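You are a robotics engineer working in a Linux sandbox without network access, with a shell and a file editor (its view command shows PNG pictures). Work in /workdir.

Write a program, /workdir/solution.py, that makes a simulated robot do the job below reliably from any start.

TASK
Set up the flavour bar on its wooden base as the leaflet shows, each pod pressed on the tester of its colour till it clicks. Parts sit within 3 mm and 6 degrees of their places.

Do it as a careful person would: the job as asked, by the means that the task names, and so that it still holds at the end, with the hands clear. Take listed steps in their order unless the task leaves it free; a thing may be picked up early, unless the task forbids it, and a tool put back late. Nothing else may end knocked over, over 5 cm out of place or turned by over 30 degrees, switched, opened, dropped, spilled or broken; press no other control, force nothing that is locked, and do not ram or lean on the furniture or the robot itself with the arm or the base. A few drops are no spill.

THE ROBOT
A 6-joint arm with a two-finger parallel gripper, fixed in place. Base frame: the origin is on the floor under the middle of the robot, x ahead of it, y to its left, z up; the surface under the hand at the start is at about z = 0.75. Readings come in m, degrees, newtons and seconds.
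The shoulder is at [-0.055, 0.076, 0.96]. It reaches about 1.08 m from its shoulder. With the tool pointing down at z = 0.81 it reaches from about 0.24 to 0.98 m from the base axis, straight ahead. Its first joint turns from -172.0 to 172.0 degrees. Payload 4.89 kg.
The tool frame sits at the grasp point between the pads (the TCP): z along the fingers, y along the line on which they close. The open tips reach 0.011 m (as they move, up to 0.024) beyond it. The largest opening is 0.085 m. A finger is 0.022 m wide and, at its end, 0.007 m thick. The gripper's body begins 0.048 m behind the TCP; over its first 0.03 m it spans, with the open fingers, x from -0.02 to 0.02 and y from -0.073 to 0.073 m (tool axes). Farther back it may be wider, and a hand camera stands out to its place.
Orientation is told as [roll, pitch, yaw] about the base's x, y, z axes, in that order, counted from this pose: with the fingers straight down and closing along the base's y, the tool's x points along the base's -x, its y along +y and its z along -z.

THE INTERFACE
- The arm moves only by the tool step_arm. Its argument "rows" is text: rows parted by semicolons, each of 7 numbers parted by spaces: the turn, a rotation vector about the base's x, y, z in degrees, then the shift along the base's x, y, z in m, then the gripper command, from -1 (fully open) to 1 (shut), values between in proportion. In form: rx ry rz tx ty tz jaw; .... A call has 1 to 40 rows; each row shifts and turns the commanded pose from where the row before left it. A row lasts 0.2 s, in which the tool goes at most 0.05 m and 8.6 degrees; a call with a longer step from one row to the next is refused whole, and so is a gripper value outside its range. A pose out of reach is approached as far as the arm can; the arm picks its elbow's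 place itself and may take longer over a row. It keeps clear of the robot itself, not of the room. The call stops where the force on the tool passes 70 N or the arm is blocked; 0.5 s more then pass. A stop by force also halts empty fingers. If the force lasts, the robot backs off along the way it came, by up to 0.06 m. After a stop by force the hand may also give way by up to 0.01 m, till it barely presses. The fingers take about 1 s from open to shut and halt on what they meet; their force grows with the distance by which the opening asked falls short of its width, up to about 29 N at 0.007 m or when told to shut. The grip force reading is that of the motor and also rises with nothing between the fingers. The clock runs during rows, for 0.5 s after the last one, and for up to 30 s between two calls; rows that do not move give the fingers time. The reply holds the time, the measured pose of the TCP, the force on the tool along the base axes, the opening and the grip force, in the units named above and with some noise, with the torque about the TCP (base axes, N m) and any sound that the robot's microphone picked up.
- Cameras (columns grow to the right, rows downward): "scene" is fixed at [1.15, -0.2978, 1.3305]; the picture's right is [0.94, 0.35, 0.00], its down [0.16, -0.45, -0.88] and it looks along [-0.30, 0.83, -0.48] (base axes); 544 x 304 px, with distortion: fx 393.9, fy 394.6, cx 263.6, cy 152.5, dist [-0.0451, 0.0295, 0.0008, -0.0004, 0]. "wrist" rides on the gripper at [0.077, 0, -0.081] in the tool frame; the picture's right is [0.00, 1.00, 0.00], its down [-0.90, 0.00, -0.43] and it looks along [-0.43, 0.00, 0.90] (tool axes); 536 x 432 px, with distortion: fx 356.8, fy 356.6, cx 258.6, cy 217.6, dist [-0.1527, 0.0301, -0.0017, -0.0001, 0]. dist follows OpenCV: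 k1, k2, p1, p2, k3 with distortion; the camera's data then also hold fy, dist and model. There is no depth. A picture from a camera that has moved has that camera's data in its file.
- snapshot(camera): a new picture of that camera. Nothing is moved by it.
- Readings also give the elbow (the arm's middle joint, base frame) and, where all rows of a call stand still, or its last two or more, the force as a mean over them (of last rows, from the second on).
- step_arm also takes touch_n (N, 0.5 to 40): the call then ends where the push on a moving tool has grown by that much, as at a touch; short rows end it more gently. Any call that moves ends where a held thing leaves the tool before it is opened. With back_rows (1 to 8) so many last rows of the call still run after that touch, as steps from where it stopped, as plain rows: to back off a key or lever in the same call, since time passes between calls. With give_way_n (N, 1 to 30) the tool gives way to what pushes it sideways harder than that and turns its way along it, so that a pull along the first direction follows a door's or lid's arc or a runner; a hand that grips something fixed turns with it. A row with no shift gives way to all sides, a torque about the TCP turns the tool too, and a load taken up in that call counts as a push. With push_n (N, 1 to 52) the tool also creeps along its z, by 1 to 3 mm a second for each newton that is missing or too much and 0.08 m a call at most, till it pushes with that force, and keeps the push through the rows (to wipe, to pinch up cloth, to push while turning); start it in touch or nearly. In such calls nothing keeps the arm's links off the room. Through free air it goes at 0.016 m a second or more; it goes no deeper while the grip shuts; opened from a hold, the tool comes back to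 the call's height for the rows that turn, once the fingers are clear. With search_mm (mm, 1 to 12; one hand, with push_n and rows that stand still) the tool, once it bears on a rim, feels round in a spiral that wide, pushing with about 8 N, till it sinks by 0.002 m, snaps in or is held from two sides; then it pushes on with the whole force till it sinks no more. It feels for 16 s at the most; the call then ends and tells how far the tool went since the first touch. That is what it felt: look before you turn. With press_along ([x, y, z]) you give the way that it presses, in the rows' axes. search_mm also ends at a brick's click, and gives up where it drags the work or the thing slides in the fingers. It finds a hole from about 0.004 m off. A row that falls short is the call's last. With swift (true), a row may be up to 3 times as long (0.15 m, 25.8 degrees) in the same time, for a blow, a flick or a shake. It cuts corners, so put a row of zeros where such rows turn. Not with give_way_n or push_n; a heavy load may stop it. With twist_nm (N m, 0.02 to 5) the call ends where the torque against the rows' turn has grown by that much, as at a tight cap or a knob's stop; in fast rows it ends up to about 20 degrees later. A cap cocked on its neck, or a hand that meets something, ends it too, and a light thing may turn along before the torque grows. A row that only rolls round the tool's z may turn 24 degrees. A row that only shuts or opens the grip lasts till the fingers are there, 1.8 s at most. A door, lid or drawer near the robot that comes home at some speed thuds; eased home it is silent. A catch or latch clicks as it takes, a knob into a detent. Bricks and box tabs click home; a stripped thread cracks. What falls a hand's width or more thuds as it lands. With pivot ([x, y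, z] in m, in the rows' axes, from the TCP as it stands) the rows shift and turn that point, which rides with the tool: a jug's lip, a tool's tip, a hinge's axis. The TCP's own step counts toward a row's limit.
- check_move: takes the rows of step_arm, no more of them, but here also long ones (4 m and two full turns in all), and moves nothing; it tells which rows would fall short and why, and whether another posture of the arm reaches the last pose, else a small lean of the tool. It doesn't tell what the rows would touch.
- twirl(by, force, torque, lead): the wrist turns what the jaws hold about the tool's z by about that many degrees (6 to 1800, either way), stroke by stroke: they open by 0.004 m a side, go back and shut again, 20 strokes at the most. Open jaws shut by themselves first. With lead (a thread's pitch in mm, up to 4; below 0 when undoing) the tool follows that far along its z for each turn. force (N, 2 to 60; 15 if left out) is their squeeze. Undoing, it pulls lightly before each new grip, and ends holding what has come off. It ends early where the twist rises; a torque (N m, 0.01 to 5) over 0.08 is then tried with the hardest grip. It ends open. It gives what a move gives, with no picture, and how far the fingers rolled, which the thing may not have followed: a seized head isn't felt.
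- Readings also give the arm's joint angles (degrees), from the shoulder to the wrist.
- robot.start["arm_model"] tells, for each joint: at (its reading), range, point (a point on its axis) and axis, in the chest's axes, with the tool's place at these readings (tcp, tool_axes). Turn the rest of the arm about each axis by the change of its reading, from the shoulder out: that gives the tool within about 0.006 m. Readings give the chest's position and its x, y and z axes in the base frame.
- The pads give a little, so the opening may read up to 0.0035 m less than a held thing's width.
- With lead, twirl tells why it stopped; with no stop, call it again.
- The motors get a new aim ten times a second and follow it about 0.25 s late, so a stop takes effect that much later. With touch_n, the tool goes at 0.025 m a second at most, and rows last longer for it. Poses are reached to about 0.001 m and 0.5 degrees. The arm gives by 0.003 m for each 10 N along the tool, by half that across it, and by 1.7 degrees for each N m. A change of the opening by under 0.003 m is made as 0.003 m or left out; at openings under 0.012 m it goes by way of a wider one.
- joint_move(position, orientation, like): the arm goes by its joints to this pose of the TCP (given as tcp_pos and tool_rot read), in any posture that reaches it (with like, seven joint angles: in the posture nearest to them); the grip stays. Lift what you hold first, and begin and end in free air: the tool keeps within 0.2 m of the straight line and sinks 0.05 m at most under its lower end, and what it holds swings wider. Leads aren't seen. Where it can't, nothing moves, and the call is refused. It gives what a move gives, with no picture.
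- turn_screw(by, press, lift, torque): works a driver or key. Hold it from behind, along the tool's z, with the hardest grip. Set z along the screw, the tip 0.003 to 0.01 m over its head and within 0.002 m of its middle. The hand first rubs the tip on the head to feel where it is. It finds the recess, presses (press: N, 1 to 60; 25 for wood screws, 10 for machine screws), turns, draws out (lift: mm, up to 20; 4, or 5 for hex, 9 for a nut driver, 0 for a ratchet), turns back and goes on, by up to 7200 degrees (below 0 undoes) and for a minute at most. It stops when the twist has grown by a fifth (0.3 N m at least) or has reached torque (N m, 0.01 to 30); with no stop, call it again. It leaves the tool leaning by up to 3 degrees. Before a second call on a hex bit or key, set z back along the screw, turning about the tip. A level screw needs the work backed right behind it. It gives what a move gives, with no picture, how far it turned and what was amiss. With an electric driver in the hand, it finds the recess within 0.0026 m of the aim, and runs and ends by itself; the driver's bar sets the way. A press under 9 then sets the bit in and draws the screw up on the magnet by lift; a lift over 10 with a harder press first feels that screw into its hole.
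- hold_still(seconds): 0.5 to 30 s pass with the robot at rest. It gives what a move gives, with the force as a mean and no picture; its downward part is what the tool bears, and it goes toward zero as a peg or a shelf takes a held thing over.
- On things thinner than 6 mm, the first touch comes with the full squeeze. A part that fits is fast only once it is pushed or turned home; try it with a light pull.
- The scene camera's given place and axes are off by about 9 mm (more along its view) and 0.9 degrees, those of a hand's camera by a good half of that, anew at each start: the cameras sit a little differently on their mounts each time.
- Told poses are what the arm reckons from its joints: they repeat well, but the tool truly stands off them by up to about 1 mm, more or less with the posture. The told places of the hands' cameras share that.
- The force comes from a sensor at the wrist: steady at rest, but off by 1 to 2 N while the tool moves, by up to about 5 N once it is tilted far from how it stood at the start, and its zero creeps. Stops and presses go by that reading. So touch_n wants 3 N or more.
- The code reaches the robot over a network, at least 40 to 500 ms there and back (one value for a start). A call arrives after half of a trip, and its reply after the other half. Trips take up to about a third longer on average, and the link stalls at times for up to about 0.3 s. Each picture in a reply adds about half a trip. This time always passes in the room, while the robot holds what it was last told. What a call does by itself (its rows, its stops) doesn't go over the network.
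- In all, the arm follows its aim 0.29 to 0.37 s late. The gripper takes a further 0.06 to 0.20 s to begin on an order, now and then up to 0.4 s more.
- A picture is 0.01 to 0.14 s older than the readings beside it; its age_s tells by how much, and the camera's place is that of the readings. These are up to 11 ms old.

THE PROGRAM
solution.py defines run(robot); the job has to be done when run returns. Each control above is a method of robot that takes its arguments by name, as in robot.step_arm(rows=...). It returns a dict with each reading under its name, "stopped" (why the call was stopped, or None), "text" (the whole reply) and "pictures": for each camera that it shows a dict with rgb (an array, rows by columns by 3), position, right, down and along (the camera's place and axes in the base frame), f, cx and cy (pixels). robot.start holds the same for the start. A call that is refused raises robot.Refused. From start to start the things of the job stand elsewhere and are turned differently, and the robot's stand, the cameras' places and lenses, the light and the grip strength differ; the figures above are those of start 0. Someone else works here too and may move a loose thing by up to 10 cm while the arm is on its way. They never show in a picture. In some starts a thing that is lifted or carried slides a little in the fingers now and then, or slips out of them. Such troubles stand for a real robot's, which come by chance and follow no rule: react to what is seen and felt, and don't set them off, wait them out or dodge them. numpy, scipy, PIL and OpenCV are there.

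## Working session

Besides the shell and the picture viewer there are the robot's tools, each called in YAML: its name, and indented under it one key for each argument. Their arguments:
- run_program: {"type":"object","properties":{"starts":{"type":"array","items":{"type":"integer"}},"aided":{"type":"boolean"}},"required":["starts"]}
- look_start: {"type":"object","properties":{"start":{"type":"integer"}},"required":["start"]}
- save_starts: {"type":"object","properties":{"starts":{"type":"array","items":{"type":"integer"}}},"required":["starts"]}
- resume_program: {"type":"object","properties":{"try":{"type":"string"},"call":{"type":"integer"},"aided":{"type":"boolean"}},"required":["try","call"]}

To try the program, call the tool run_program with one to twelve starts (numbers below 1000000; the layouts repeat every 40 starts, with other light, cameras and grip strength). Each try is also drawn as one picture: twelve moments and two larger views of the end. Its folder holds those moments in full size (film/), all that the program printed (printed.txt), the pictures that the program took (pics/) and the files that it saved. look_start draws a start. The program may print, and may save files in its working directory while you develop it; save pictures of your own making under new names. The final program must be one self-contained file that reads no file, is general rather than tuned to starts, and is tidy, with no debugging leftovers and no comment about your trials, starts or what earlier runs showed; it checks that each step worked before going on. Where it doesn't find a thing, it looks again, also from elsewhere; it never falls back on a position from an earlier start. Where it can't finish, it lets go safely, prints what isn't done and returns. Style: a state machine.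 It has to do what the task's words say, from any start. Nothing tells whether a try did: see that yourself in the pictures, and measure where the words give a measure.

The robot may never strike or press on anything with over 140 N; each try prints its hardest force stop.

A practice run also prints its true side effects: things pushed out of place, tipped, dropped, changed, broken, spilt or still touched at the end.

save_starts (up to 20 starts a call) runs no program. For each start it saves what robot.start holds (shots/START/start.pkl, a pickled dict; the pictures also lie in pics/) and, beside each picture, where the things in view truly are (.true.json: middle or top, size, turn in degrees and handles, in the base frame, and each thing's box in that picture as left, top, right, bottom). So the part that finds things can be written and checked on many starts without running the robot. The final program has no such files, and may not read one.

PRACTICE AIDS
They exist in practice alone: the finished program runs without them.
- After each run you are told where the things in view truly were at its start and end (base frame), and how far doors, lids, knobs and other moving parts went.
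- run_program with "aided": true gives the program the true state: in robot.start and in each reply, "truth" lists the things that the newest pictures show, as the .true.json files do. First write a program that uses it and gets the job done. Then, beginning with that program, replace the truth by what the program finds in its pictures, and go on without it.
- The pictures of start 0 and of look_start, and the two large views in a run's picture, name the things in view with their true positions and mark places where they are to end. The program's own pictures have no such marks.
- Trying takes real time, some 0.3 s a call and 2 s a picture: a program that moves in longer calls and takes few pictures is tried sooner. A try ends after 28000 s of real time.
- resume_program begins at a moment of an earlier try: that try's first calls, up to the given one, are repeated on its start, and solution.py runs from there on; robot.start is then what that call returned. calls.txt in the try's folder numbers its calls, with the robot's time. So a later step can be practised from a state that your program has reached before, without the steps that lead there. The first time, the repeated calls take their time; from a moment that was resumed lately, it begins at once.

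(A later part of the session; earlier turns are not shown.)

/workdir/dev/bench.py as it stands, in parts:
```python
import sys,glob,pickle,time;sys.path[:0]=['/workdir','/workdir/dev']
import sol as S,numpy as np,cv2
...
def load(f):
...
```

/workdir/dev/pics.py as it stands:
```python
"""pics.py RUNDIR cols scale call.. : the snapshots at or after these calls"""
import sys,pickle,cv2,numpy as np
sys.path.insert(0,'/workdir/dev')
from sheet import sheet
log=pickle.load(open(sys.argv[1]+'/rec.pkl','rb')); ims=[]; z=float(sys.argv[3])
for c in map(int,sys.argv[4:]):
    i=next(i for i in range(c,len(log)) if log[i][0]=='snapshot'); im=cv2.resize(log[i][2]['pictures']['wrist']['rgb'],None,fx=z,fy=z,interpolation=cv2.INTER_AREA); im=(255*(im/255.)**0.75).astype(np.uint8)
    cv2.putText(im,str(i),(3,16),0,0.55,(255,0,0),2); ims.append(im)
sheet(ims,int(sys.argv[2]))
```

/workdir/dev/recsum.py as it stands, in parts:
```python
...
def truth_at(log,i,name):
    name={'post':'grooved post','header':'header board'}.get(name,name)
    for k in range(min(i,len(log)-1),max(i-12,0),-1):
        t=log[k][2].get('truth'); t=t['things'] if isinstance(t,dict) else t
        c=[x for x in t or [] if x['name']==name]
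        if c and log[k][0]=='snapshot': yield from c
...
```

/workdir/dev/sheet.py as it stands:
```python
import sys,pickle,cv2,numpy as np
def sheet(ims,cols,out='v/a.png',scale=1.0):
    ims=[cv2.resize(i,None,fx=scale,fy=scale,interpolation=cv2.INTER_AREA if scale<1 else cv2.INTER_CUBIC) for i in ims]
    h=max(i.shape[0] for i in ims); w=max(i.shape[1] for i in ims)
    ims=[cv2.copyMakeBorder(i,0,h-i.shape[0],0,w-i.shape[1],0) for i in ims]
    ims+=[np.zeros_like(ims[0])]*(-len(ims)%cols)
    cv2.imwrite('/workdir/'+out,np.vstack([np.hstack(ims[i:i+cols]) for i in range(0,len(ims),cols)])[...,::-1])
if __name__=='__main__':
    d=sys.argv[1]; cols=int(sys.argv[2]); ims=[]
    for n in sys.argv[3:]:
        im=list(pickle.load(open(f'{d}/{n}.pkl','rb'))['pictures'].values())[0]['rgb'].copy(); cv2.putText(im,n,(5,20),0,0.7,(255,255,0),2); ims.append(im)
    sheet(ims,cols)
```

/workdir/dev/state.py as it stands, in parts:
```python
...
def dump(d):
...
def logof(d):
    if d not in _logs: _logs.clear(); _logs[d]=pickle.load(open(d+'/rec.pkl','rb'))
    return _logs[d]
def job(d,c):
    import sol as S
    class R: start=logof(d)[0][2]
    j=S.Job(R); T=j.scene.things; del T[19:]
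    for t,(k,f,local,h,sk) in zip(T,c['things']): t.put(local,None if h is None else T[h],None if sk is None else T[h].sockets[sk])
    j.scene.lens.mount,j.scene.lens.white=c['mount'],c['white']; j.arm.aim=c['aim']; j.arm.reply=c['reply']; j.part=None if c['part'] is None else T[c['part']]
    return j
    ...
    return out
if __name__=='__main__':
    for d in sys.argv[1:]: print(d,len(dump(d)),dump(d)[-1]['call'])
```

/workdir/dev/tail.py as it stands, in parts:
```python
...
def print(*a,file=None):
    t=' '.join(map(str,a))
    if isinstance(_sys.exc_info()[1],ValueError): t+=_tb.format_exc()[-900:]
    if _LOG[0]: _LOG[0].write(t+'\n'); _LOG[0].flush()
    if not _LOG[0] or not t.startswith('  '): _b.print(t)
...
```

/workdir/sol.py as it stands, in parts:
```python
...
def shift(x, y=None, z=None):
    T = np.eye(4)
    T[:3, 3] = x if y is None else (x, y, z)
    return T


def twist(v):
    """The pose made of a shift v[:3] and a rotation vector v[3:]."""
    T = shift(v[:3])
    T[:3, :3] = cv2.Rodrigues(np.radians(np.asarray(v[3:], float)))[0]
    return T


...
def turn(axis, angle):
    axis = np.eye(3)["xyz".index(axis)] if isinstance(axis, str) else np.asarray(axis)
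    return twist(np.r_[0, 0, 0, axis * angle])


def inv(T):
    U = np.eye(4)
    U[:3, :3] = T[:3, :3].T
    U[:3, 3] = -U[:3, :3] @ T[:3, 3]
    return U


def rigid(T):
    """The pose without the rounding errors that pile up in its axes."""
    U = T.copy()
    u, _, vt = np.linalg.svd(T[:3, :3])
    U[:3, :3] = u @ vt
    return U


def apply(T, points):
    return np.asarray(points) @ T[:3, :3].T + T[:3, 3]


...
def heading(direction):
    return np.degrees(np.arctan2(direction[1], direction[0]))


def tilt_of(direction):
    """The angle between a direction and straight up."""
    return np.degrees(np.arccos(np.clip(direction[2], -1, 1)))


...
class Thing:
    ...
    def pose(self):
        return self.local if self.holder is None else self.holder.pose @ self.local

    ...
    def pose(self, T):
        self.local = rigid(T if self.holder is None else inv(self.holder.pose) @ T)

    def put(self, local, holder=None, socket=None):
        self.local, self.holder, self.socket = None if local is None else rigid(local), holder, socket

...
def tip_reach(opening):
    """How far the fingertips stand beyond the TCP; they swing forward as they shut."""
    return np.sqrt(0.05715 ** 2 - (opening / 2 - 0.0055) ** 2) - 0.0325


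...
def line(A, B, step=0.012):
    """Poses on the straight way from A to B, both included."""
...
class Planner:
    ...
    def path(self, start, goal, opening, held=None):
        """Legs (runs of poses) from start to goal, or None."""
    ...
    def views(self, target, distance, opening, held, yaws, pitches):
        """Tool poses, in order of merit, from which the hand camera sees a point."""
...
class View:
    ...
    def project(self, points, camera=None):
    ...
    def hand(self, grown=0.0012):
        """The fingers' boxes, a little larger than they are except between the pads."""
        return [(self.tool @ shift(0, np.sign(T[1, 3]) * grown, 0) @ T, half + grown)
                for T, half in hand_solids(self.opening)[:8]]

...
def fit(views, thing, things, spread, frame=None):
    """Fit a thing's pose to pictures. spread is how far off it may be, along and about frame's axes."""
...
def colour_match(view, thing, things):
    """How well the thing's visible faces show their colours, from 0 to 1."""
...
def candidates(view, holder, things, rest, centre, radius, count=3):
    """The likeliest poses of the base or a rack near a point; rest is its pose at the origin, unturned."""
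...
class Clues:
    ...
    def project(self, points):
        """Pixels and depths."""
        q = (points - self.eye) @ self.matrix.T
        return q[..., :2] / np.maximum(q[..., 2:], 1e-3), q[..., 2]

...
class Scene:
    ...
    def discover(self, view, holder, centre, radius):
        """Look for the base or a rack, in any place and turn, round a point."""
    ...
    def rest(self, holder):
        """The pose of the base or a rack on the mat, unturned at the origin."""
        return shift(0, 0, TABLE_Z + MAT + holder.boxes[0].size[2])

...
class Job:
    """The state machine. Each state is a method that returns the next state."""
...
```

```bash
cd /workdir && cp sol.py dev/sol_v019.py; grep -n -E "SEARCH|INSPECT|seek|measure|pod:" runs/019_start52/trace.txt | head -50 | cut -c1-170
```

```text
201:  [149] SEARCH vanilla tester
205:       seek vanilla tester True [395.8 668.8 795.2] up [ 0.   0.1 10. ] None
206:  [155] INSPECT vanilla tester
207:       measure vanilla tester 2 views 0.85/1.39 [395.5 668.1 796.5] up [-0.  0. 10.]
208:       measure vanilla tester 3 views 0.84/1.58 [395.7 668.1 795.7] up [-0.  -0.1 10. ]
274:  [206] SEARCH tobacco pod
278:       seek tobacco pod True [454.6 466.4 758.2] up [  0.1 -10.    0. ] None
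279:       seek menthol pod False
280:       seek cherry pod True [330.7 670.4 763.3] up [-2.8 -9.1  3.1] None
281:  [212] INSPECT tobacco pod
282:       measure tobacco pod 2 views 0.52/0.93 [451.5 462.7 763.9] up [10.  -0.   0.1]
283:       measure tobacco pod 3 views 0.53/0.95 [451.5 462.8 763.3] up [10. -0.  0.]
284:       seek tobacco pod True [451.5 462.8 763.3] up [-10.    0.1   0. ] None
285:       measure tobacco pod 3 views 0.53/0.95 [451.5 462.7 763.3] up [-10.   0.   0.]
286:tobacco pod: it is not where it was seen
288:  [219] SEARCH tobacco pod
292:       seek tobacco pod True [450.2 463.7 763.3] up [-10.    0.1   0.1] None
293:       seek menthol pod False
294:  [225] INSPECT tobacco pod
295:       measure tobacco pod 2 views 0.55/0.96 [451.3 462.4 764. ] up [10. -0.  0.]
296:       measure tobacco pod 3 views 0.59/1.02 [451.2 462.3 763.7] up [10.  -0.1 -0. ]
297:       seek tobacco pod True [451.2 462.3 763.7] up [10.  -0.1 -0. ] None
298:       measure tobacco pod 3 views 0.58/1.01 [451.3 462.3 763.7] up [10.  -0.1 -0. ]
299:tobacco pod: it is not where it was seen
301:  [232] SEARCH tobacco pod
305:       seek tobacco pod False
306:       seek menthol pod False
310:       seek tobacco pod False
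311:       seek menthol pod False
315:       seek tobacco pod True [688.3 414.3 757.6] up [-0. 10.  0.] None
316:       seek menthol pod True [620.5 434.5 792.9] up [  0.  -0. -10.] None
317:  [250] INSPECT tobacco pod
318:       measure tobacco pod 2 views 0.71/-0.29 [686.9 419.7 758.1] up [ 3.4  9.4 -0. ]
319:       measure tobacco pod 3 views 0.94/-0.06 [680.4 415.7 755.5] up [-3.7  9.3 -0.4]
323:tobacco pod: there is no room to take it
325:  [259] INSPECT menthol pod
326:       measure menthol pod 2 views 0.84/0.31 [619.7 436.  796.4] up [-0. -0. 10.]
330:menthol pod: there is no room to take it
332:  [266] SEARCH menthol pod
336:       seek tobacco pod True [643.6 485.7 793.2] up [ -0.   0. -10.] None
337:       seek menthol pod False
341:       seek menthol pod False
345:       seek menthol pod True [621.1 434.2 793.9] up [-0.  0. 10.] None
346:  [284] INSPECT menthol pod
347:       measure menthol pod 2 views 0.49/0.44 [618.7 440.  782.8] up [-0. 10.  0.]
348:       measure menthol pod 3 views 0.45/0.32 [621.3 437.4 782.1] up [-0. 10.  0.]
349:       seek menthol pod True [624.7 438.6 787.6] up [-10.   0.  -0.] None
350:       measure menthol pod 3 views 0.42/0.21 [624.2 438.7 787.9] up [-10.   0.   0.]
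351:menthol pod: it is not where it was seen
353:  [291] SEARCH menthol pod
```

```bash
cd /workdir && python3 dev/pics.py runs/019_start52 3 0.85 206 208 210 212 214 216
```

```text
(no output)
```

View /workdir/v/a.png

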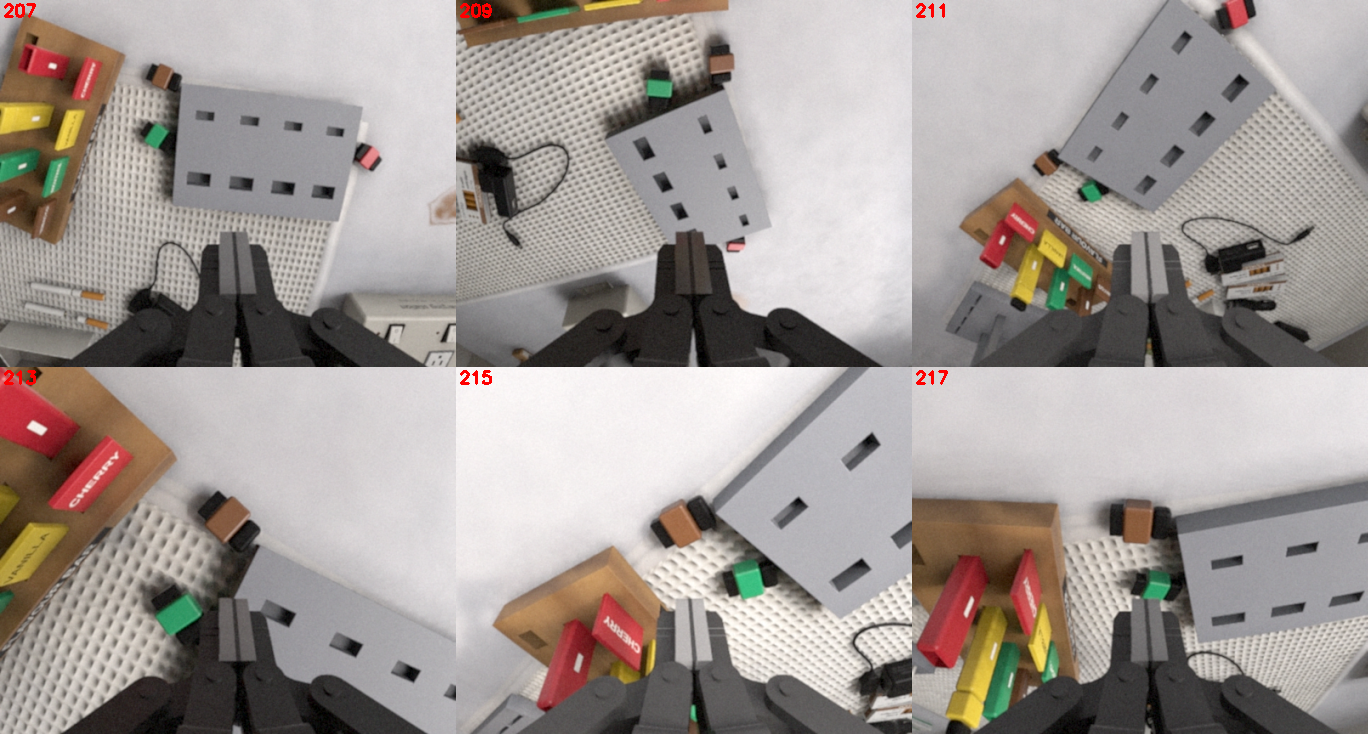

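```bash
cd /workdir && sed -n 1,32p runs/019_start52/trace.txt | cut -c1-220; grep -E "tester rack" runs/019_start52/trace.txt | head -20 | cut -c1-120;  grep -h stock runs/019_*/trace.txt | awk '{print NF}' | tr '\n' ' '; python3 dev/pics.py runs/019_start52 3 0.85 1 3 5
```

```text
  [1] SURVEY 
       discover base True [598.5 428.8 775.2]
       discover tester rack True [456.5 571.1 769.5]
       discover plate rack True [770.9 256.7 770.7]
  [3] CALIBRATE 
       fit base           0.96 n222 [ 0.3 -0.1 -0.1  0.1  0.3 -0. ]
       fit base           0.96 n230 [-1.5  8.2  1.1 -0.3 -0.2 -0. ]
       fit base           0.99 n214 [-0.7 -7.2  0.9  0.3  0.1 -0.1]
       fit base           0.98 n221 [ 5.2 -2.2 -2.6  0.   0.2  0.2]
       fit base           0.92 n229 [ 4.8  5.   2.4 -0.3 -0.2 -0.1]
       mount [-6.  -3.1 -1.2 -0.   0.3 -0.2] base [598.  423.9 776. ]
  [13] TAKE_STOCK 
       fit tester rack    0.57 n384 [ 3.2 -4.3  0.2 -0.   0.   0.1]
       stock [('tobacco tester', -69), ('menthol tester', 23), ('cherry tester', -23), ('vanilla pod', -69)]
       fit plate rack     0.84 n416 [ 2.6 -2.8 -0.4 -0.   0.1  0.2]
       stock [('tobacco plate', 23), ('menthol plate', -69), ('vanilla plate', 69), ('cherry plate', -23), ('post', -45), ('post', 45), ('header', 0)]
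  [17] LOCATE tobacco plate
       fit plate rack     0.83 n415 [ 0.4  0.  -0.3 -0.   0.   0. ]
       fit tobacco plate  0.88 n40 [ 0.1 -0.1  0.   0.1  0.2  0.4]
  [19] CHOOSE_GRASP tobacco plate
       plan cost 0.5 w4 open16 tilt 10/9 lean 0.0 at [-8.4  0.  26.2] goal base 
  [19] APPROACH tobacco plate
       fit plate rack     0.77 n240 [-0.1 -0.2  0.  -0.1  0.1 -0.1]
       fit tobacco plate  0.86 n39 [ 0.  -0.1 -0.1  0.2 -0.2  0.2]
  [22] GRASP tobacco plate
       feel 5.0 False left 0.8  F [-0.1, -0.7, 0.3]
       grip 4.0
  [26] CARRY tobacco plate
       fit tobacco plate  0.69 n33 [-0.2 -0.2 -0.1  0.  -0.  -0. ]
       fit tobacco plate  0.38 n33 [-0.6  0.4 -1.6 -0.   1.5  0. ]
       fit base           0.97 n139 [-0.1  0.5 -0.3  0.   0.   0. ]
  [28] AIM tobacco plate
       discover tester rack True [456.5 571.1 769.5]
       fit tester rack    0.57 n384 [ 3.2 -4.3  0.2 -0.   0.   0.1]
       fit tester rack    0.63 n362 [ 0.2 -0.   0.3 -0.   0.   0.1]
       fit tester rack    0.74 n337 [-0.1 -0.1  0.1 -0.1  0.  -0.1]
       fit tester rack    0.69 n314 [-0.  -0.3  0.2 -0.   0.   0.1]
       fit tester rack    0.60 n304 [ 0.2  0.3  0.3 -0.   0.   0. ]
       fit tester rack    0.66 n260 [-0.2  0.1  0.1 -0.   0.   0. ]
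       fit tester rack    0.60 n262 [ 0.2  0.  -0.2 -0.   0.  -0. ]
       fit tester rack    0.65 n210 [-0.1  0.   0.1 -0.  -0.   0. ]
       fit tester rack    0.67 n206 [-0.3 -0.2  0.2 -0.  -0.   0. ]
       fit tester rack    0.64 n141 [ 0.3  0.4 -0.4 -0.   0.1 -0.1]
       fit tester rack    0.66 n176 [ 0.  -0.3  0.2  0.  -0.   0.1]
       fit tester rack    0.74 n147 [-0.2  0.1  0.2  0.   0.  -0.1]
       fit tester rack    0.73 n156 [-0.2 -0.1  0.1 -0.  -0.  -0.1]
       fit tester rack    0.64 n176 [0.1 0.3 0.1 0.  0.  0.2]
       fit tester rack    0.39 n16 [ 0.4 -0.  -0.1  0.   0.   0. ]
       fit tester rack    0.64 n156 [ 0.3 -0.7  0.  -0.   0.  -0. ]
       fit tester rack    0.64 n176 [-0.3  0.3  0.1  0.   0.   0.1]
       fit tester rack    0.00 n0 [ 0.  0.  0.  0.  0. -0.]
       fit tester rack    0.58 n182 [ 0.   0.   0.1 -0.   0.  -0.1]
19 19 16 19 19 19 16 19 19 19 16 19 19 19 19 19 13 19 16 19 16 19 19 19 
```

View /workdir/v/a.png

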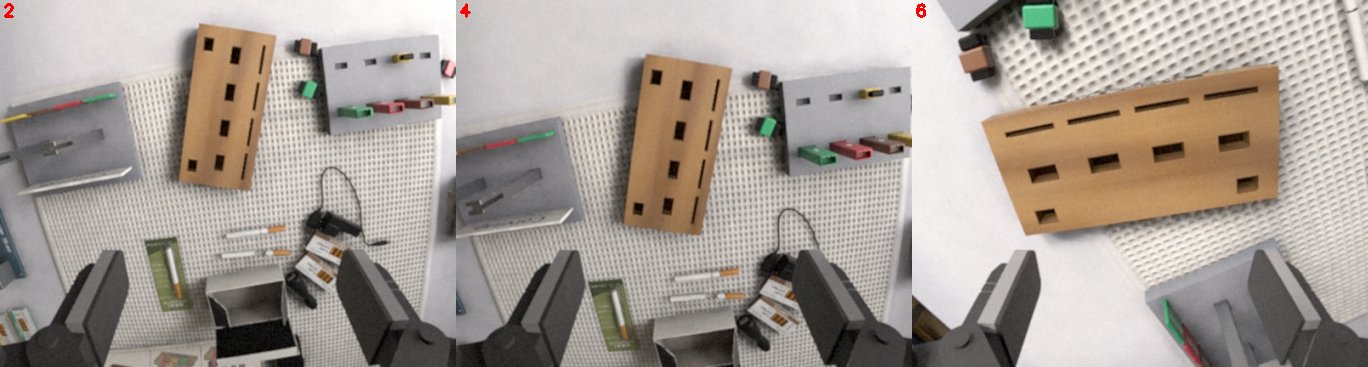

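```bash
cd /workdir/dev && export OMP_NUM_THREADS=1 && cat > /tmp/d1.py <<'E'
import sys; sys.path[:0]=['/workdir','/workdir/dev']
from state import *
import sol as S
d='/workdir/runs/019_start52'
log=logof(d)
class R: start=log[0][2]
j=S.Job(R); sc=j.scene
for call in (1,13):
    v=views(j,d,call,1)[0]; sc.hand.put(v.tool)
    if call==1: sc.discover(v,sc.base,S.apply(S.turn('z',35),(0.8,0,0.75)),0.42); c,r=S.apply(S.turn('z',35),(0.8,0,0.75)),0.42
    else: c,r=np.array([0.4565,0.571]),0.13
    h=sc.racks[0]; h.put(sc.rest(h))
    for l,T in S.candidates(v,h,sc.things,h.pose,c,r,5):
        h.put(T); res=S.fit([v],h,sc.things,S.GUESSED); h.put(res.pose)
        print(call,'%.2f'%l,(res.pose[:2,3]*1e3).round(),'%.0f'%S.heading(res.pose[:,0]),'%.2f n%d %.2f'%(res.score,res.count,S.colour_match(v,h,sc.things)))
E
python3 /tmp/d1.py; cd ..; for s in 2 8 43 45 46 47 49 50 51 53 54; do grep -m1 "fit tester rack" runs/019_start$s/trace.txt | awk '{printf $4" "}';  grep -m1 "fit plate rack" runs/019_start$s/trace.txt | awk '{printf $4"; "}'; done
```

```text
1 1.86 [424. 603.] -45 0.59 n344 0.34
1 1.62 [457. 571.] -45 0.50 n381 0.37
1 1.50 [748. 261.] 136 0.19 n377 0.77
1 1.40 [392. 636.] -45 0.49 n254 0.32
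1 1.39 [590. 399.] 26 0.20 n316 0.62
13 2.54 [422. 604.] -45 0.83 n387 0.87
13 2.00 [454. 571.] -45 0.57 n384 0.80
13 1.91 [389. 636.] -45 0.51 n384 0.65
13 1.74 [464. 646.] 135 0.62 n378 0.69
13 1.52 [487. 538.] -45 0.47 n374 0.71
0.87 0.89; 0.83 0.88; 0.87 0.89; 0.88 0.90; 0.86 0.87; 0.83 0.83; 0.86 0.85; 0.88 0.88; 0.87 0.85; 0.86 0.85; 0.87 0.87; 
```

```bash
cd /workdir && for s in 45 46; do echo == $s; grep -B14 -A3 "hand has met" runs/019_start$s/trace.txt | grep -v "fit base\|rack  " | cut -c1-150; done; echo == 54;  grep -B22 -m1 -A22 "hand has met" runs/019_start54/trace.txt | grep -v "fit base\|rack  " | cut -c1-150
```

```text
== 45
  [203] INSERT vanilla pod
       feel 4.0 True left 7.2 short 1.2 of 8.0 F [-0.3, 0.3, 0.8]
  [205] RELEASE vanilla pod
  [207] CHECK vanilla pod
       fit vanilla pod    0.91 n35 [ 0.1 -0.   1.3  0.1  0.1 -0. ]
  [208] JUDGE vanilla pod
  [208] PRESS vanilla pod
       grip 0.0
       feel 4.0 True left 8.7  F [0.0, 0.2, 1.5]
       push 15.0 moved [ 0.4  0.4 -0.4] F [-0.4, 0.0, 14.6]
       push 28.0 moved [ 1.1  0.3 -0.6] F [-1.5, -1.0, 27.2]
     !![213] heard=snap stopped=None
       push 40.0 moved [ 0.1 -0.4 -0.9] F [-3.0, -2.0, 39.3]
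vanilla pod: the hand has met something on its way
  [215] RECOVER vanilla pod
  [216] LOCATE vanilla pod
== 46
  [246] INSERT tobacco pod
       feel 4.0 True left 7.0 short 1.0 of 8.0 F [-1.3, -0.1, 0.9]
  [248] RELEASE tobacco pod
  [250] CHECK tobacco pod
       fit tobacco pod    0.88 n40 [ 0.1  0.1  0.3  0.   0.5 -0.1]
  [251] JUDGE tobacco pod
  [251] PRESS tobacco pod
       grip 0.0
       feel 4.0 True left 9.5  F [-1.2, -0.1, 0.9]
       push 15.0 moved [-0.9 -0.9 -1.5] F [-2.6, -0.7, 14.3]
       push 28.0 moved [ 0.4 -0.2 -0.3] F [-4.4, -2.0, 27.9]
     !![256] heard=snap stopped=None
       push 40.0 moved [-0.1  0.8 -0.7] F [-4.4, -2.8, 39.8]
tobacco pod: the hand has met something on its way
  [258] RECOVER tobacco pod
  [259] INSPECT vanilla pod
       measure vanilla pod 2 views 0.79/1.33 [519.8 596.9 757.3] up [-0.  10.   0.1]
== 54
       feel 4.0 True left 6.0 short -0.0 of 12.0 F [0.4, 0.6, 1.8]
  [70] RELEASE vanilla plate
  [72] CHECK vanilla plate
       fit vanilla plate  1.00 n41 [ 0.1  0.3 -0.1  0.4  0.2 -0.1]
  [73] JUDGE vanilla plate
  [73] LOCATE cherry plate
       fit cherry plate   0.98 n41 [ 0.1  0.   0.  -0.1  0.1 -0. ]
  [75] CHOOSE_GRASP cherry plate
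       plan cost 0.6 w4 open16 tilt 10/11 lean 0.0 at [ 8.4  0.  26.2] goal base 
  [75] APPROACH cherry plate
       fit cherry plate   0.62 n41 [-0.1  0.2  0.  -0.2 -0.2 -0.1]
  [78] GRASP cherry plate
       feel 5.0 False left 0.6  F [0.3, 0.6, 0.1]
       grip 4.0
  [82] CARRY cherry plate
       fit cherry plate   0.60 n27 [-0.   0.2  0.  -0.   0.   0. ]
       fit cherry plate   0.60 n27 [-0.3  0.2  0.  -0.   0.4  0. ]
  [84] AIM cherry plate
cherry plate: the hand has met something on its way
  [85] RECOVER cherry plate
  [86] CARRY cherry plate
       fit cherry plate   0.55 n28 [ 0.  0.  0. -0.  0.  0.]
       fit cherry plate   0.54 n30 [ 1.5  0.1  0.2 -0.   2.5 -0. ]
  [88] AIM cherry plate
cherry plate: the hand has met something on its way
  [89] RECOVER cherry plate
  [90] CARRY cherry plate
       fit cherry plate   0.59 n28 [ 0.  -0.1 -0.   0.   0.   0. ]
       fit cherry plate   0.70 n28 [-0.5 -0.1 -0.9  0.   1.4  0. ]
  [92] AIM cherry plate
cherry plate: the hand has met something on its way
  [93] RECOVER cherry plate
  [94] CARRY cherry plate
       fit cherry plate   0.55 n26 [ 0.  -0.2 -0.   0.   0.  -0. ]
       fit cherry plate   0.58 n22 [-3.4 -0.2 -5.2 -0.   5.1 -0. ]
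  [96] AIM cherry plate
cherry plate: the hand has met something on its way
  [97] RECOVER cherry plate
```

```bash
cd /workdir && echo == 43;  grep -B22 -m1 -A40 "sticks on" runs/019_start43/trace.txt | grep -v "fit base\|rack  " | cut -c1-150
```

```text
== 43
       grip 3.9
  [26] CARRY tobacco plate
       fit tobacco plate  0.70 n35 [ 0.   0.2 -0.  -0.1  0.   0. ]
       fit tobacco plate  0.87 n37 [ 2.9  0.4 -0.8 -0.1  3.2  0. ]
  [28] AIM tobacco plate
       fit tobacco plate  0.74 n37 [ 0.1 -0.3  0.   0.  -0.  -0. ]
       fit tobacco plate  0.92 n37 [ 1.1 -0.3 -1.7  0.  -2.  -0. ]
       fit tobacco plate  0.84 n37 [ 0.1 -0.1  0.  -0.  -0.  -0. ]
       fit tobacco plate  0.90 n39 [ 4.4 -0.1 -6.2 -0.  -2.8 -0. ]
  [32] INSERT tobacco plate
       feel 4.0 True left 24.6 short 18.6 of 12.0 F [-0.1, -0.1, 0.6]
       feel 4.0 True left 24.6 short 18.6 of 12.0 F [0.2, -0.1, 0.7]
       feel 4.0 True left 24.9 short 18.9 of 12.0 F [0.0, -0.2, 0.6]
       feel 4.0 True left 24.7 short 18.7 of 12.0 F [0.2, 0.1, 0.4]
       feel 4.0 True left 24.6 short 18.6 of 12.0 F [0.2, -0.3, 0.7]
       feel 4.0 True left 24.9 short 18.9 of 12.0 F [0.3, -0.4, 0.6]
       feel 4.0 True left 12.6 short 6.5 of 12.0 F [1.0, -0.3, 0.7]
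       fit tobacco plate  0.63 n32 [-0.2  0.4 -0.1 -0.1  0.   0. ]
       fit tobacco plate  0.63 n36 [ 0.5  0.4 -1.1 -0.1 -0.3  0. ]
tobacco plate: it sticks on the way in
  [54] RECOVER tobacco plate
  [55] CARRY tobacco plate
       fit tobacco plate  0.84 n37 [ 0.  -0.1 -0.   0.  -0.  -0. ]
       fit tobacco plate  0.87 n37 [ 0.6 -0.1 -1.1  0.  -1.2 -0. ]
  [57] AIM tobacco plate
       fit tobacco plate  0.82 n37 [-0.   0.  -0.  -0.  -0.1  0. ]
       fit tobacco plate  0.90 n39 [ 4.1  0.1 -6.2 -0.1 -2.8  0. ]
       fit tobacco plate  0.79 n39 [ 0.1 -0.3  0.1 -0.1 -0.1 -0. ]
       fit tobacco plate  0.86 n39 [-2.2 -0.3  3.8 -0.1  1.4 -0. ]
       fit tobacco plate  0.62 n39 [-0.  0. -0.  0.  0.  0.]
       fit tobacco plate  0.72 n39 [ 5.4  0.1 -8.5 -0.  -4.4  0. ]
tobacco plate: the hand has met something on its way
  [64] RECOVER tobacco plate
  [65] CARRY tobacco plate
       fit tobacco plate  0.63 n39 [ 0.2 -0.1  0.1  0.  -0.1 -0. ]
       fit tobacco plate  0.74 n39 [ 0.7 -0.1  1.8  0.   2.5 -0. ]
  [67] AIM tobacco plate
tobacco plate: there is no free way
  [67] RECOVER tobacco plate
  [68] CARRY tobacco plate
       fit tobacco plate  0.68 n39 [-0.4 -0.  -0.2  0.   0.1 -0. ]
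       fit tobacco plate  0.79 n39 [-1.9 -0.1  0.5 -0.  -1.3 -0. ]
  [70] AIM tobacco plate
tobacco plate: there is no free way
  [70] RECOVER tobacco plate
  [71] CARRY tobacco plate
       fit tobacco plate  0.79 n39 [ 0.4 -0.1  0.2 -0.  -0.  -0. ]
       fit tobacco plate  0.79 n39 [-0.1 -0.1  1.3 -0.   0.8 -0. ]
  [73] AIM tobacco plate
tobacco plate: there is no free way
  [73] RECOVER tobacco plate
  [74] CARRY tobacco plate
       fit tobacco plate  0.78 n39 [-0.1  0.1 -0.  -0.  -0.   0. ]
```

```bash
cd /workdir && cat > dev/fz.py <<'E'
"""fz.py RUNDIR a b: readings of the calls a..b"""
import sys,pickle
log=pickle.load(open(sys.argv[1]+'/rec.pkl','rb'))
for i in range(int(sys.argv[2]),int(sys.argv[3])+1):
    n,kw,r=log[i]
    if n=='snapshot': print(i,'snap'); continue
    print(i,kw.get('rows','').count(';')+1,{k:v for k,v in kw.items() if k!='rows'} or '',r.get('tcp_pos'),r.get('tool_rot'),r.get('contact_force'),r.get('ft_torque'),r.get('gripper_width'),(r.get('stopped') or '')[:40])
E
python3 dev/fz.py runs/019_start54 81 90;  python3 dev/fz.py runs/019_start45 212 215; python3 dev/pics.py runs/019_start54 3 0.85 76 82 86 90 94 98; cp v/a.png v/b.png; python3 dev/pics.py runs/019_start43 3 0.85 26 28 30 50 57 65
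```

```text
81 6  [0.8649, 0.2262, 0.8346] [0.3, -10.0, 135.1] [1.0, 0.2, -0.1] [-0.03, 0.14, 0.02] 0.004 
82 15  [0.6417, 0.3295, 0.9023] [0.0, -10.7, 60.3] [0.9, -0.2, 0.5] [0.02, 0.16, 0.02] 0.004 
83 snap
84 3  [0.6443, 0.3313, 0.8398] [-0.8, -11.2, 60.5] [0.9, 1.1, 16.9] [-0.15, 0.26, 0.02] 0.004 
85 5  [0.6428, 0.3307, 0.8826] [-0.5, -11.0, 60.5] [0.3, 0.7, 0.0] [-0.11, 0.06, -0.01] 0.004 
86 2  [0.6417, 0.3297, 0.9024] [-0.5, -11.0, 60.5] [0.6, -0.2, 0.2] [0.02, 0.11, 0.0] 0.004 
87 snap
88 3  [0.644, 0.3313, 0.8393] [-0.8, -11.3, 60.5] [0.7, 1.9, 15.4] [-0.07, 0.22, 0.02] 0.004 
89 5  [0.6433, 0.3305, 0.8822] [-0.5, -11.1, 60.5] [0.2, 0.1, 0.0] [-0.03, 0.05, 0.0] 0.004 
90 2  [0.6425, 0.3298, 0.9022] [-0.5, -11.0, 60.5] [1.2, -0.5, 0.8] [0.03, 0.19, 0.04] 0.004 
212 8 {'push_n': 28.0, 'press_along': [0.00873537614653905, 0.010232762776630466, -0.9999094877885376]} [0.6883, 0.3585, 0.8884] [-0.5, -1.3, 49.5] [-1.5, -1.0, 27.2] [-0.12, 0.1, -0.01] 0.0 
213 8 {'push_n': 40.0, 'press_along': [0.00873537614653905, 0.010232762776630466, -0.9999094877885376]} [0.6884, 0.3581, 0.8875] [-0.6, -1.3, 49.5] [-3.0, -2.0, 39.3] [-0.22, 0.2, 0.0] 0.0 
214 3  [0.6872, 0.3583, 0.888] [-0.3, -1.1, 49.5] [-0.3, 0.6, 10.2] [-0.04, -0.05, -0.02] 0.0 
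215 5  [0.6862, 0.3584, 0.9327] [-0.1, -0.8, 49.5] [-0.3, 0.5, 0.3] [-0.05, -0.03, -0.03] 0.0 
```

View /workdir/v/b.png

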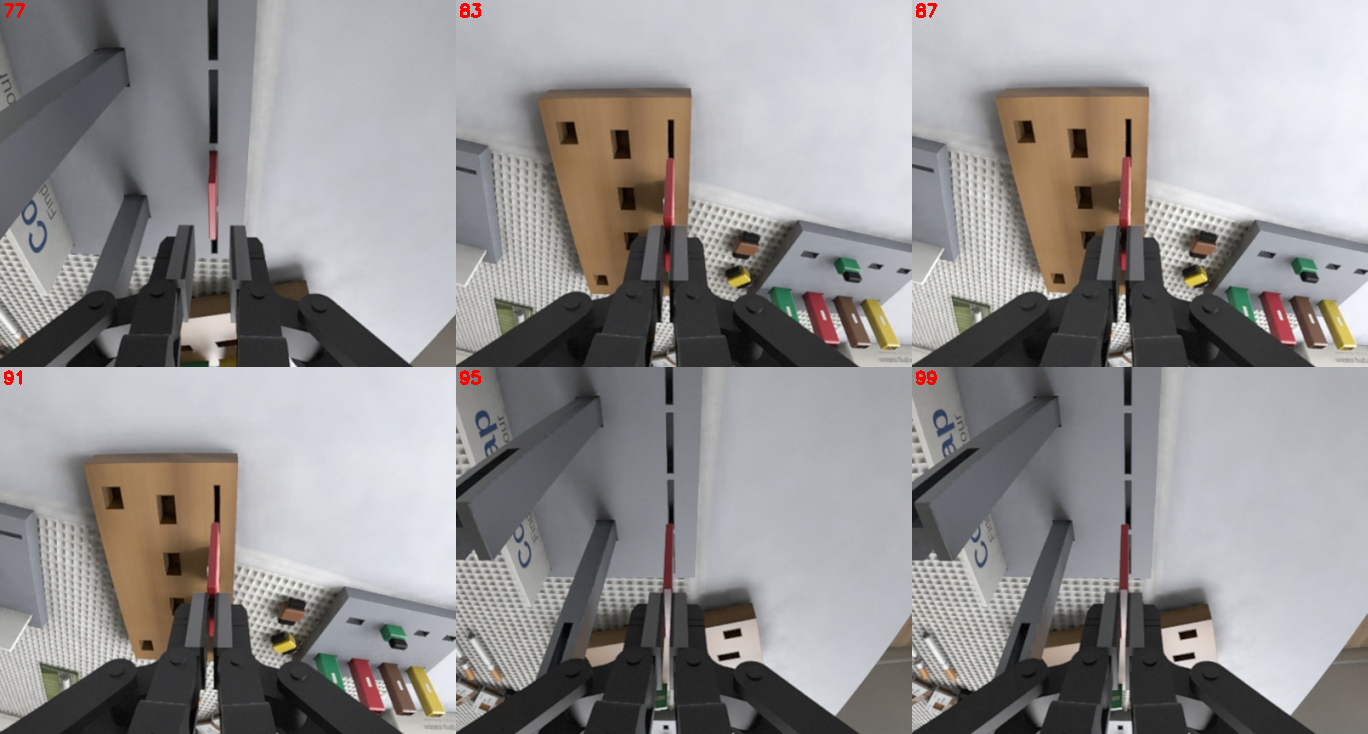

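View /workdir/v/a.png

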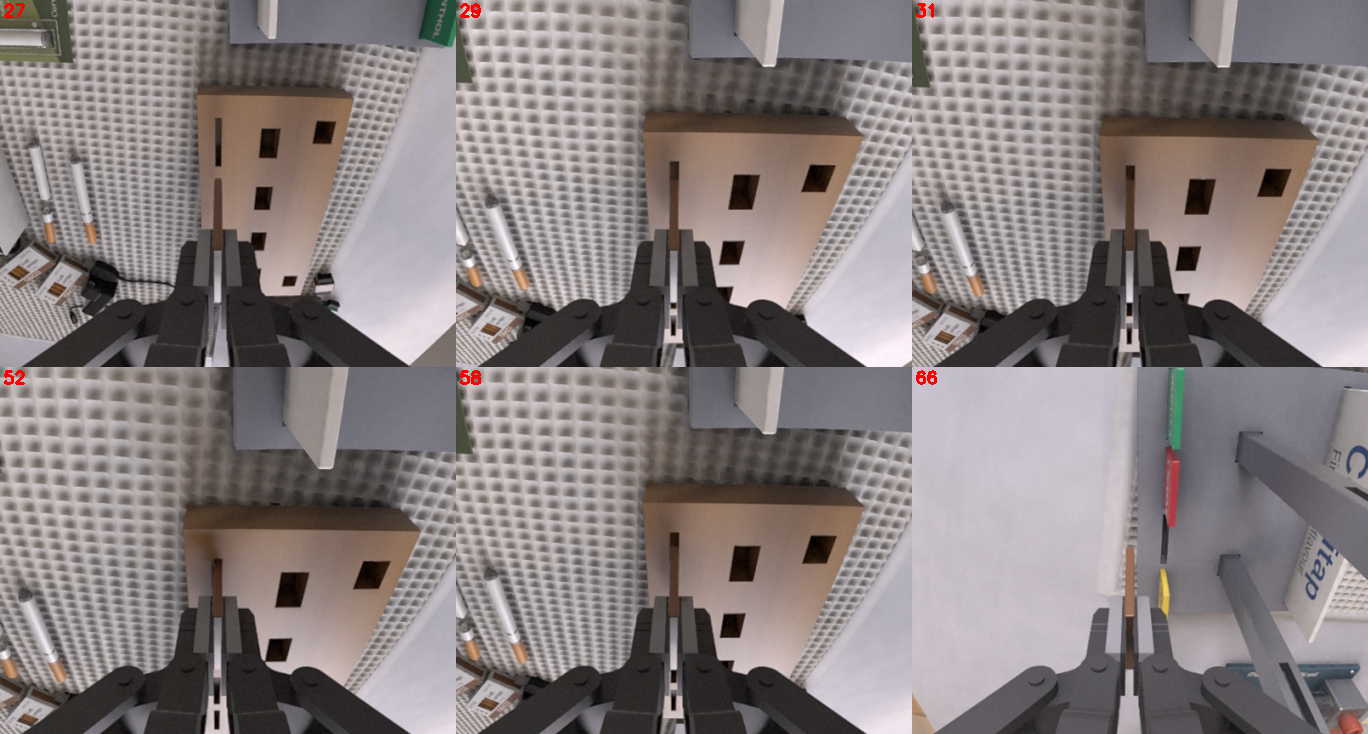

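```bash
cd /workdir/dev && export OMP_NUM_THREADS=1 && cat > held.py <<'E'
"""held.py RUN:call .. : the held part as believed, over the picture at or after that call"""
import sys; sys.path[:0]=['/workdir','/workdir/dev']
from state import *
import sol as S,cv2
from sheet import sheet
def draw(v,p,txt,z=3):
    im=(255*np.clip(v.rgb/1.25,0,1)**0.7).astype(np.uint8); im=cv2.resize(im,None,fx=z,fy=z,interpolation=cv2.INTER_CUBIC)
    P=v.project(S.apply(p.pose,S.CORNERS*p.size/2)); Q=np.rint((P+0.5)*z-0.5).astype(int)
    for q,c in zip(Q,S.CORNERS):
        s=int(np.sign(q[0]-Q[:,0].mean())); cv2.line(im,(int(q[0]),int(q[1])),(int(q[0])+14*s,int(q[1])),(255,0,255) if c[2]>0 else (0,255,255),1)
    x=int(Q[:,0].mean()); im=im[150*z:380*z,x-70:x+70].copy(); cv2.putText(im,txt,(3,14),0,0.45,(0,0,255),1); return im
if __name__=='__main__':
    ims=[]
    for a in sys.argv[1:]:
        r,c=a.split(':'); d='/workdir/runs/'+r
        for c in map(int,c.split(',')):
            st=[s for s in dump(d) if s['call']<=c][-1]; j=job(d,st); v=views(j,d,c,1)[0]; j.scene.hand.put(v.tool)
            ims.append(draw(v,j.part,'%s %d'%(r[9:],v.call)))
    sheet(ims,len(ims))
E
grep -E "CARRY .* plate" ../runs/019_start54/trace.txt | head -4; python3 held.py 019_start54:26,41,65,82,90,94 019_start43:26,28,65
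```

```text
  [26] CARRY tobacco plate
  [44] CARRY menthol plate
  [62] CARRY vanilla plate
  [82] CARRY cherry plate
```

View /workdir/v/a.png

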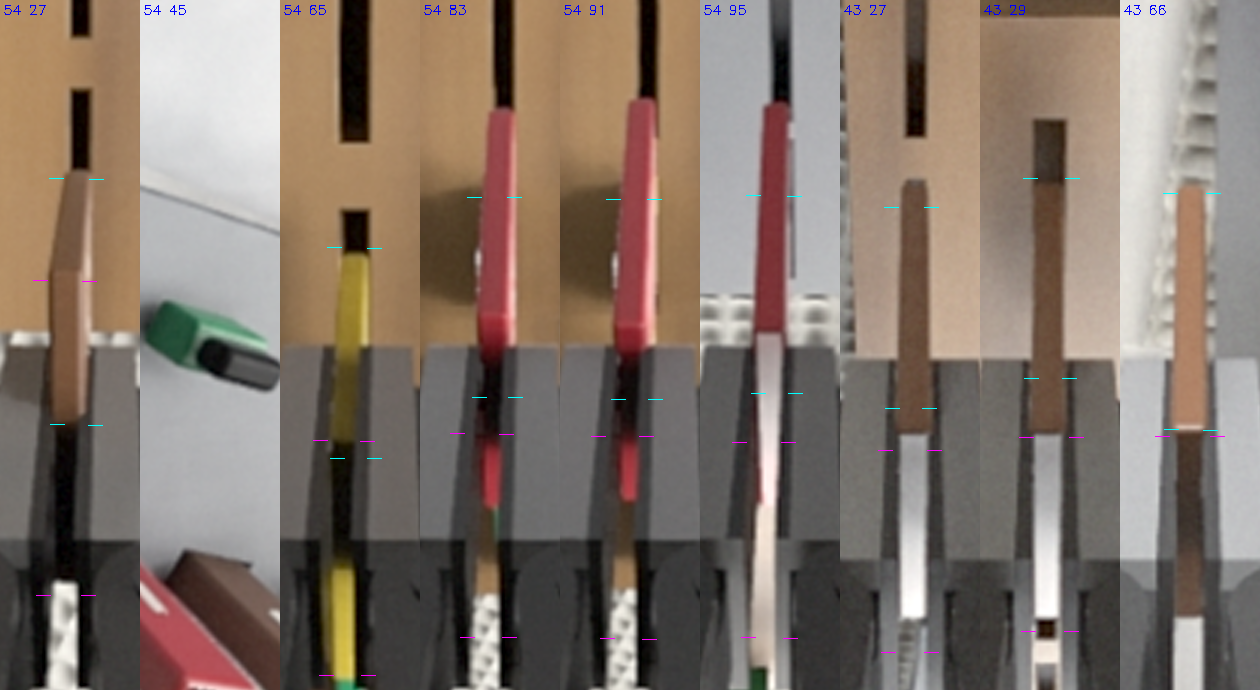

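```bash
cd /workdir/dev && export OMP_NUM_THREADS=1 && ls ../runs | tr '\n' ' '; cat > slides.py <<'E'
import sys; sys.path[:0]=['/workdir','/workdir/dev']
from state import *
import sol as S
np.set_printoptions(suppress=True,precision=1)
NAME={'post':'grooved post','header':'header board'}
for d in sys.argv[1:]:
    try: st=dump(d)
    except Exception as e: print(d,'x',repr(e)[:50]); continue
    log=logof(d); ref=None
    for c,nx in zip(st,st[1:]):
        if c['state']=='grasp': ref=None
        if c['state'] not in('carry','aim'): continue
        j=job(d,c); p=j.part
        if p.holder is not j.scene.hand: continue
        if ref is None: ref=p.local; last=np.zeros(3)
        n=sum(log[i][0]=='snapshot' for i in range(c['call'],nx['call']))
        for v in views(j,d,c['call'],n) if n else []:
            P=v.tool@ref
            T=[x for x in v.truth or [] if x['name']==NAME.get(p.name,p.name) and np.linalg.norm(P[:3,3]-x['centre'])<0.03]
            if not T: continue
            e=(T[0]['centre']-P[:3,3])*1e3; et=v.tool[:3,:3].T@e
            if np.linalg.norm(et-last)>2.8: print(d[-11:],v.call,p.name,'tool',et,'down %.1f'%-e[2],'tilt %.0f->%d'%(S.tilt_of(P[:3,2]),T[0]['tilt']),'c in tool',ref[:3,3]*1e3,'tooltilt %.0f'%S.tilt_of(-v.tool[:3,2]),'w%.1f'%(v.opening*1e3)); last=et
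E
python3 slides.py ../runs/01[5-7]_* 2>&1 | cut -c1-170 | head -50
```

```text
002_start1 004_start0 005_start0 006_start0 007_start11 008_start10 008_start12 008_start21 008_start25 008_start27 008_start8 009_start12 010_start12 011_start25 011_start32 011_start39 011_start8 012_start41 012_start44 012_start55 012_start62 013_start2 013_start25 013_start32 013_start8 014_start2 014_start25 014_start32 014_start38 014_start6 014_start8 015_start13 015_start14 015_start3 015_start5 015_start7 015_start9 016_start5 017_start5 018_start5 018_start9 019_start2 019_start43 019_start45 019_start46 019_start47 019_start49 019_start50 019_start51 019_start52 019_start53 019_start54 019_start8 015_start13 248 vanilla plate tool [ 2.6 -0.6  4.4] down 4.4 tilt 90->90 c in tool [ 0.   0.  20.4] tooltilt 0 w43.7
015_start14 183 tobacco tester tool [ 0.7 -0.1 14.6] down 14.6 tilt 1->2 c in tool [ 0.   0.  37.3] tooltilt 1 w23.9
015_start14 226 vanilla tester tool [-0.4 -0.3 17.6] down 17.6 tilt 1->1 c in tool [ 0.   0.  37.3] tooltilt 1 w23.9
015_start14 385 cherry tester tool [-2.3 -0.2  2.1] down -0.1 tilt 1->3 c in tool [ 8.9  0.  36.5] tooltilt 45 w23.9
015_start14 580 cherry pod tool [ 2.  -0.4  2.4] down 3.1 tilt 1->2 c in tool [-4.2  0.  24.6] tooltilt 35 w23.9
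/015_start3 128 menthol plate tool [ 6.3  0.1 -6.5] down -7.5 tilt 0->15 c in tool [-2.1  0.  26.2] tooltilt 10 w4.0
/015_start3 384 menthol tester tool [ 0.7 -0.4  3.6] down 3.6 tilt 0->0 c in tool [ 0.   0.  37.3] tooltilt 0 w24.0
/015_start3 557 cherry tester tool [1.7 0.1 3.3] down 3.3 tilt 0->1 c in tool [ 0.   0.  37.3] tooltilt 0 w24.0
/015_start3 575 menthol tester tool [-0.1  0.2  3.7] down 3.7 tilt 0->0 c in tool [ 0.   0.  37.3] tooltilt 0 w24.0
/015_start3 706 menthol tester tool [ 0.6  0.1 13.1] down 13.1 tilt 0->0 c in tool [ 0.   0.  37.3] tooltilt 0 w24.0
/015_start3 890 cherry pod tool [0.2 0.3 3.3] down 2.8 tilt 0->1 c in tool [-4.2  0.  24.6] tooltilt 35 w24.0
/015_start5 615 post tool [ 0.6 -0.3  2.9] down 0.9 tilt 1->0 c in tool [12.7  0.  16.6] tooltilt 60 w18.2
/015_start7 734 post tool [ 0.3  0.3 13.8] down 13.8 tilt 1->1 c in tool [ 0.  0. 72.] tooltilt 1 w17.9
/015_start9 236 tobacco tester tool [0.8 0.1 4.7] down 4.7 tilt 1->1 c in tool [ 0.   0.  37.3] tooltilt 1 w24.1
/015_start9 413 tobacco pod tool [-1.8  0.3  4.8] down 2.9 tilt 1->1 c in tool [-4.2  0.  24.6] tooltilt 35 w24.1
../runs/016_start5 x AttributeError("module 'own' has no attribute '_RE
../runs/017_start5 x AttributeError("module 'own' has no attribute '_RE
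```

```bash
cd /workdir/dev && export OMP_NUM_THREADS=1 && cat > /tmp/d2.py <<'E'
import sys; sys.path[:0]=['/workdir','/workdir/dev']
from state import *
import sol as S
from scipy.optimize import least_squares
np.set_printoptions(suppress=True,precision=1)
for r,c,rows in (('019_start54',82,(186,255,318.3)),('019_start43',26,(210,294.7,356)),('019_start54',26,(207,240,290))):
    d='/workdir/runs/'+r
    st=[s for s in dump(d) if s['call']<=c][-1]; j=job(d,st); v=views(j,d,c,1)[0]; j.scene.hand.put(v.tool); p=j.part
    C=np.array([(x,0,z) for x in(-1,1) for z in(-1,1)])*p.size/2; W=S.apply(p.pose,C); o=np.argsort(v.project(W)[:,1])
    print(r,v.project(W)[o,1],'corners in tool',S.apply(p.local,C)[o][:,[0,2]].ravel()*1e3)
    k=[o[0],o[1] if C[o[1],2]>0 else o[2],o[3]]
    y=v.tool[:3,1]; F=S.shift(S.apply(v.tool,(0,0,S.tip_reach(0.004)-0.008))); F[:3,:3]=np.c_[np.cross(y,-S.UP),y,-S.UP]; F=S.rigid(F)
    def f(x): return v.project(S.apply(F@S.twist([x[0]/1e3,0,x[1]/1e3,0,x[2],0])@S.inv(F),W[k]))[:,1]-rows
    print('  3dof',least_squares(f,[0,0,0]).x); s=least_squares(lambda x:f([0,*x]),[0,0]); print('  2dof',s.x,s.fun)
E
python3 /tmp/d2.py
```

```text
019_start54 [215.4 282.1 294.2 361.9] corners in tool [ 19.6  45.4 -19.6  52.4  12.    2.1 -27.2   9. ]
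  3dof [ 0.8 19.9  4. ]
  2dof [20.7  4.1] [ 0.5  0.1 -0.4]
019_start43 [218.7 285.6 299.5 366.9] corners in tool [ 19.6  45.4 -19.6  52.4  12.    2.1 -27.2   9. ]
  3dof [0.7 3.2 4. ]
  2dof [3.8 4.1] [ 0.5  0.1 -0.4]
019_start54 [209.2 243.2 291.1 347.9] corners in tool [ 19.6  52.4  27.2   9.  -19.6  45.4 -12.    2.1]
  3dof [-31.  104.2  13.4]
  2dof [29.5  8. ] [-19.  -15.5  16.7]
```

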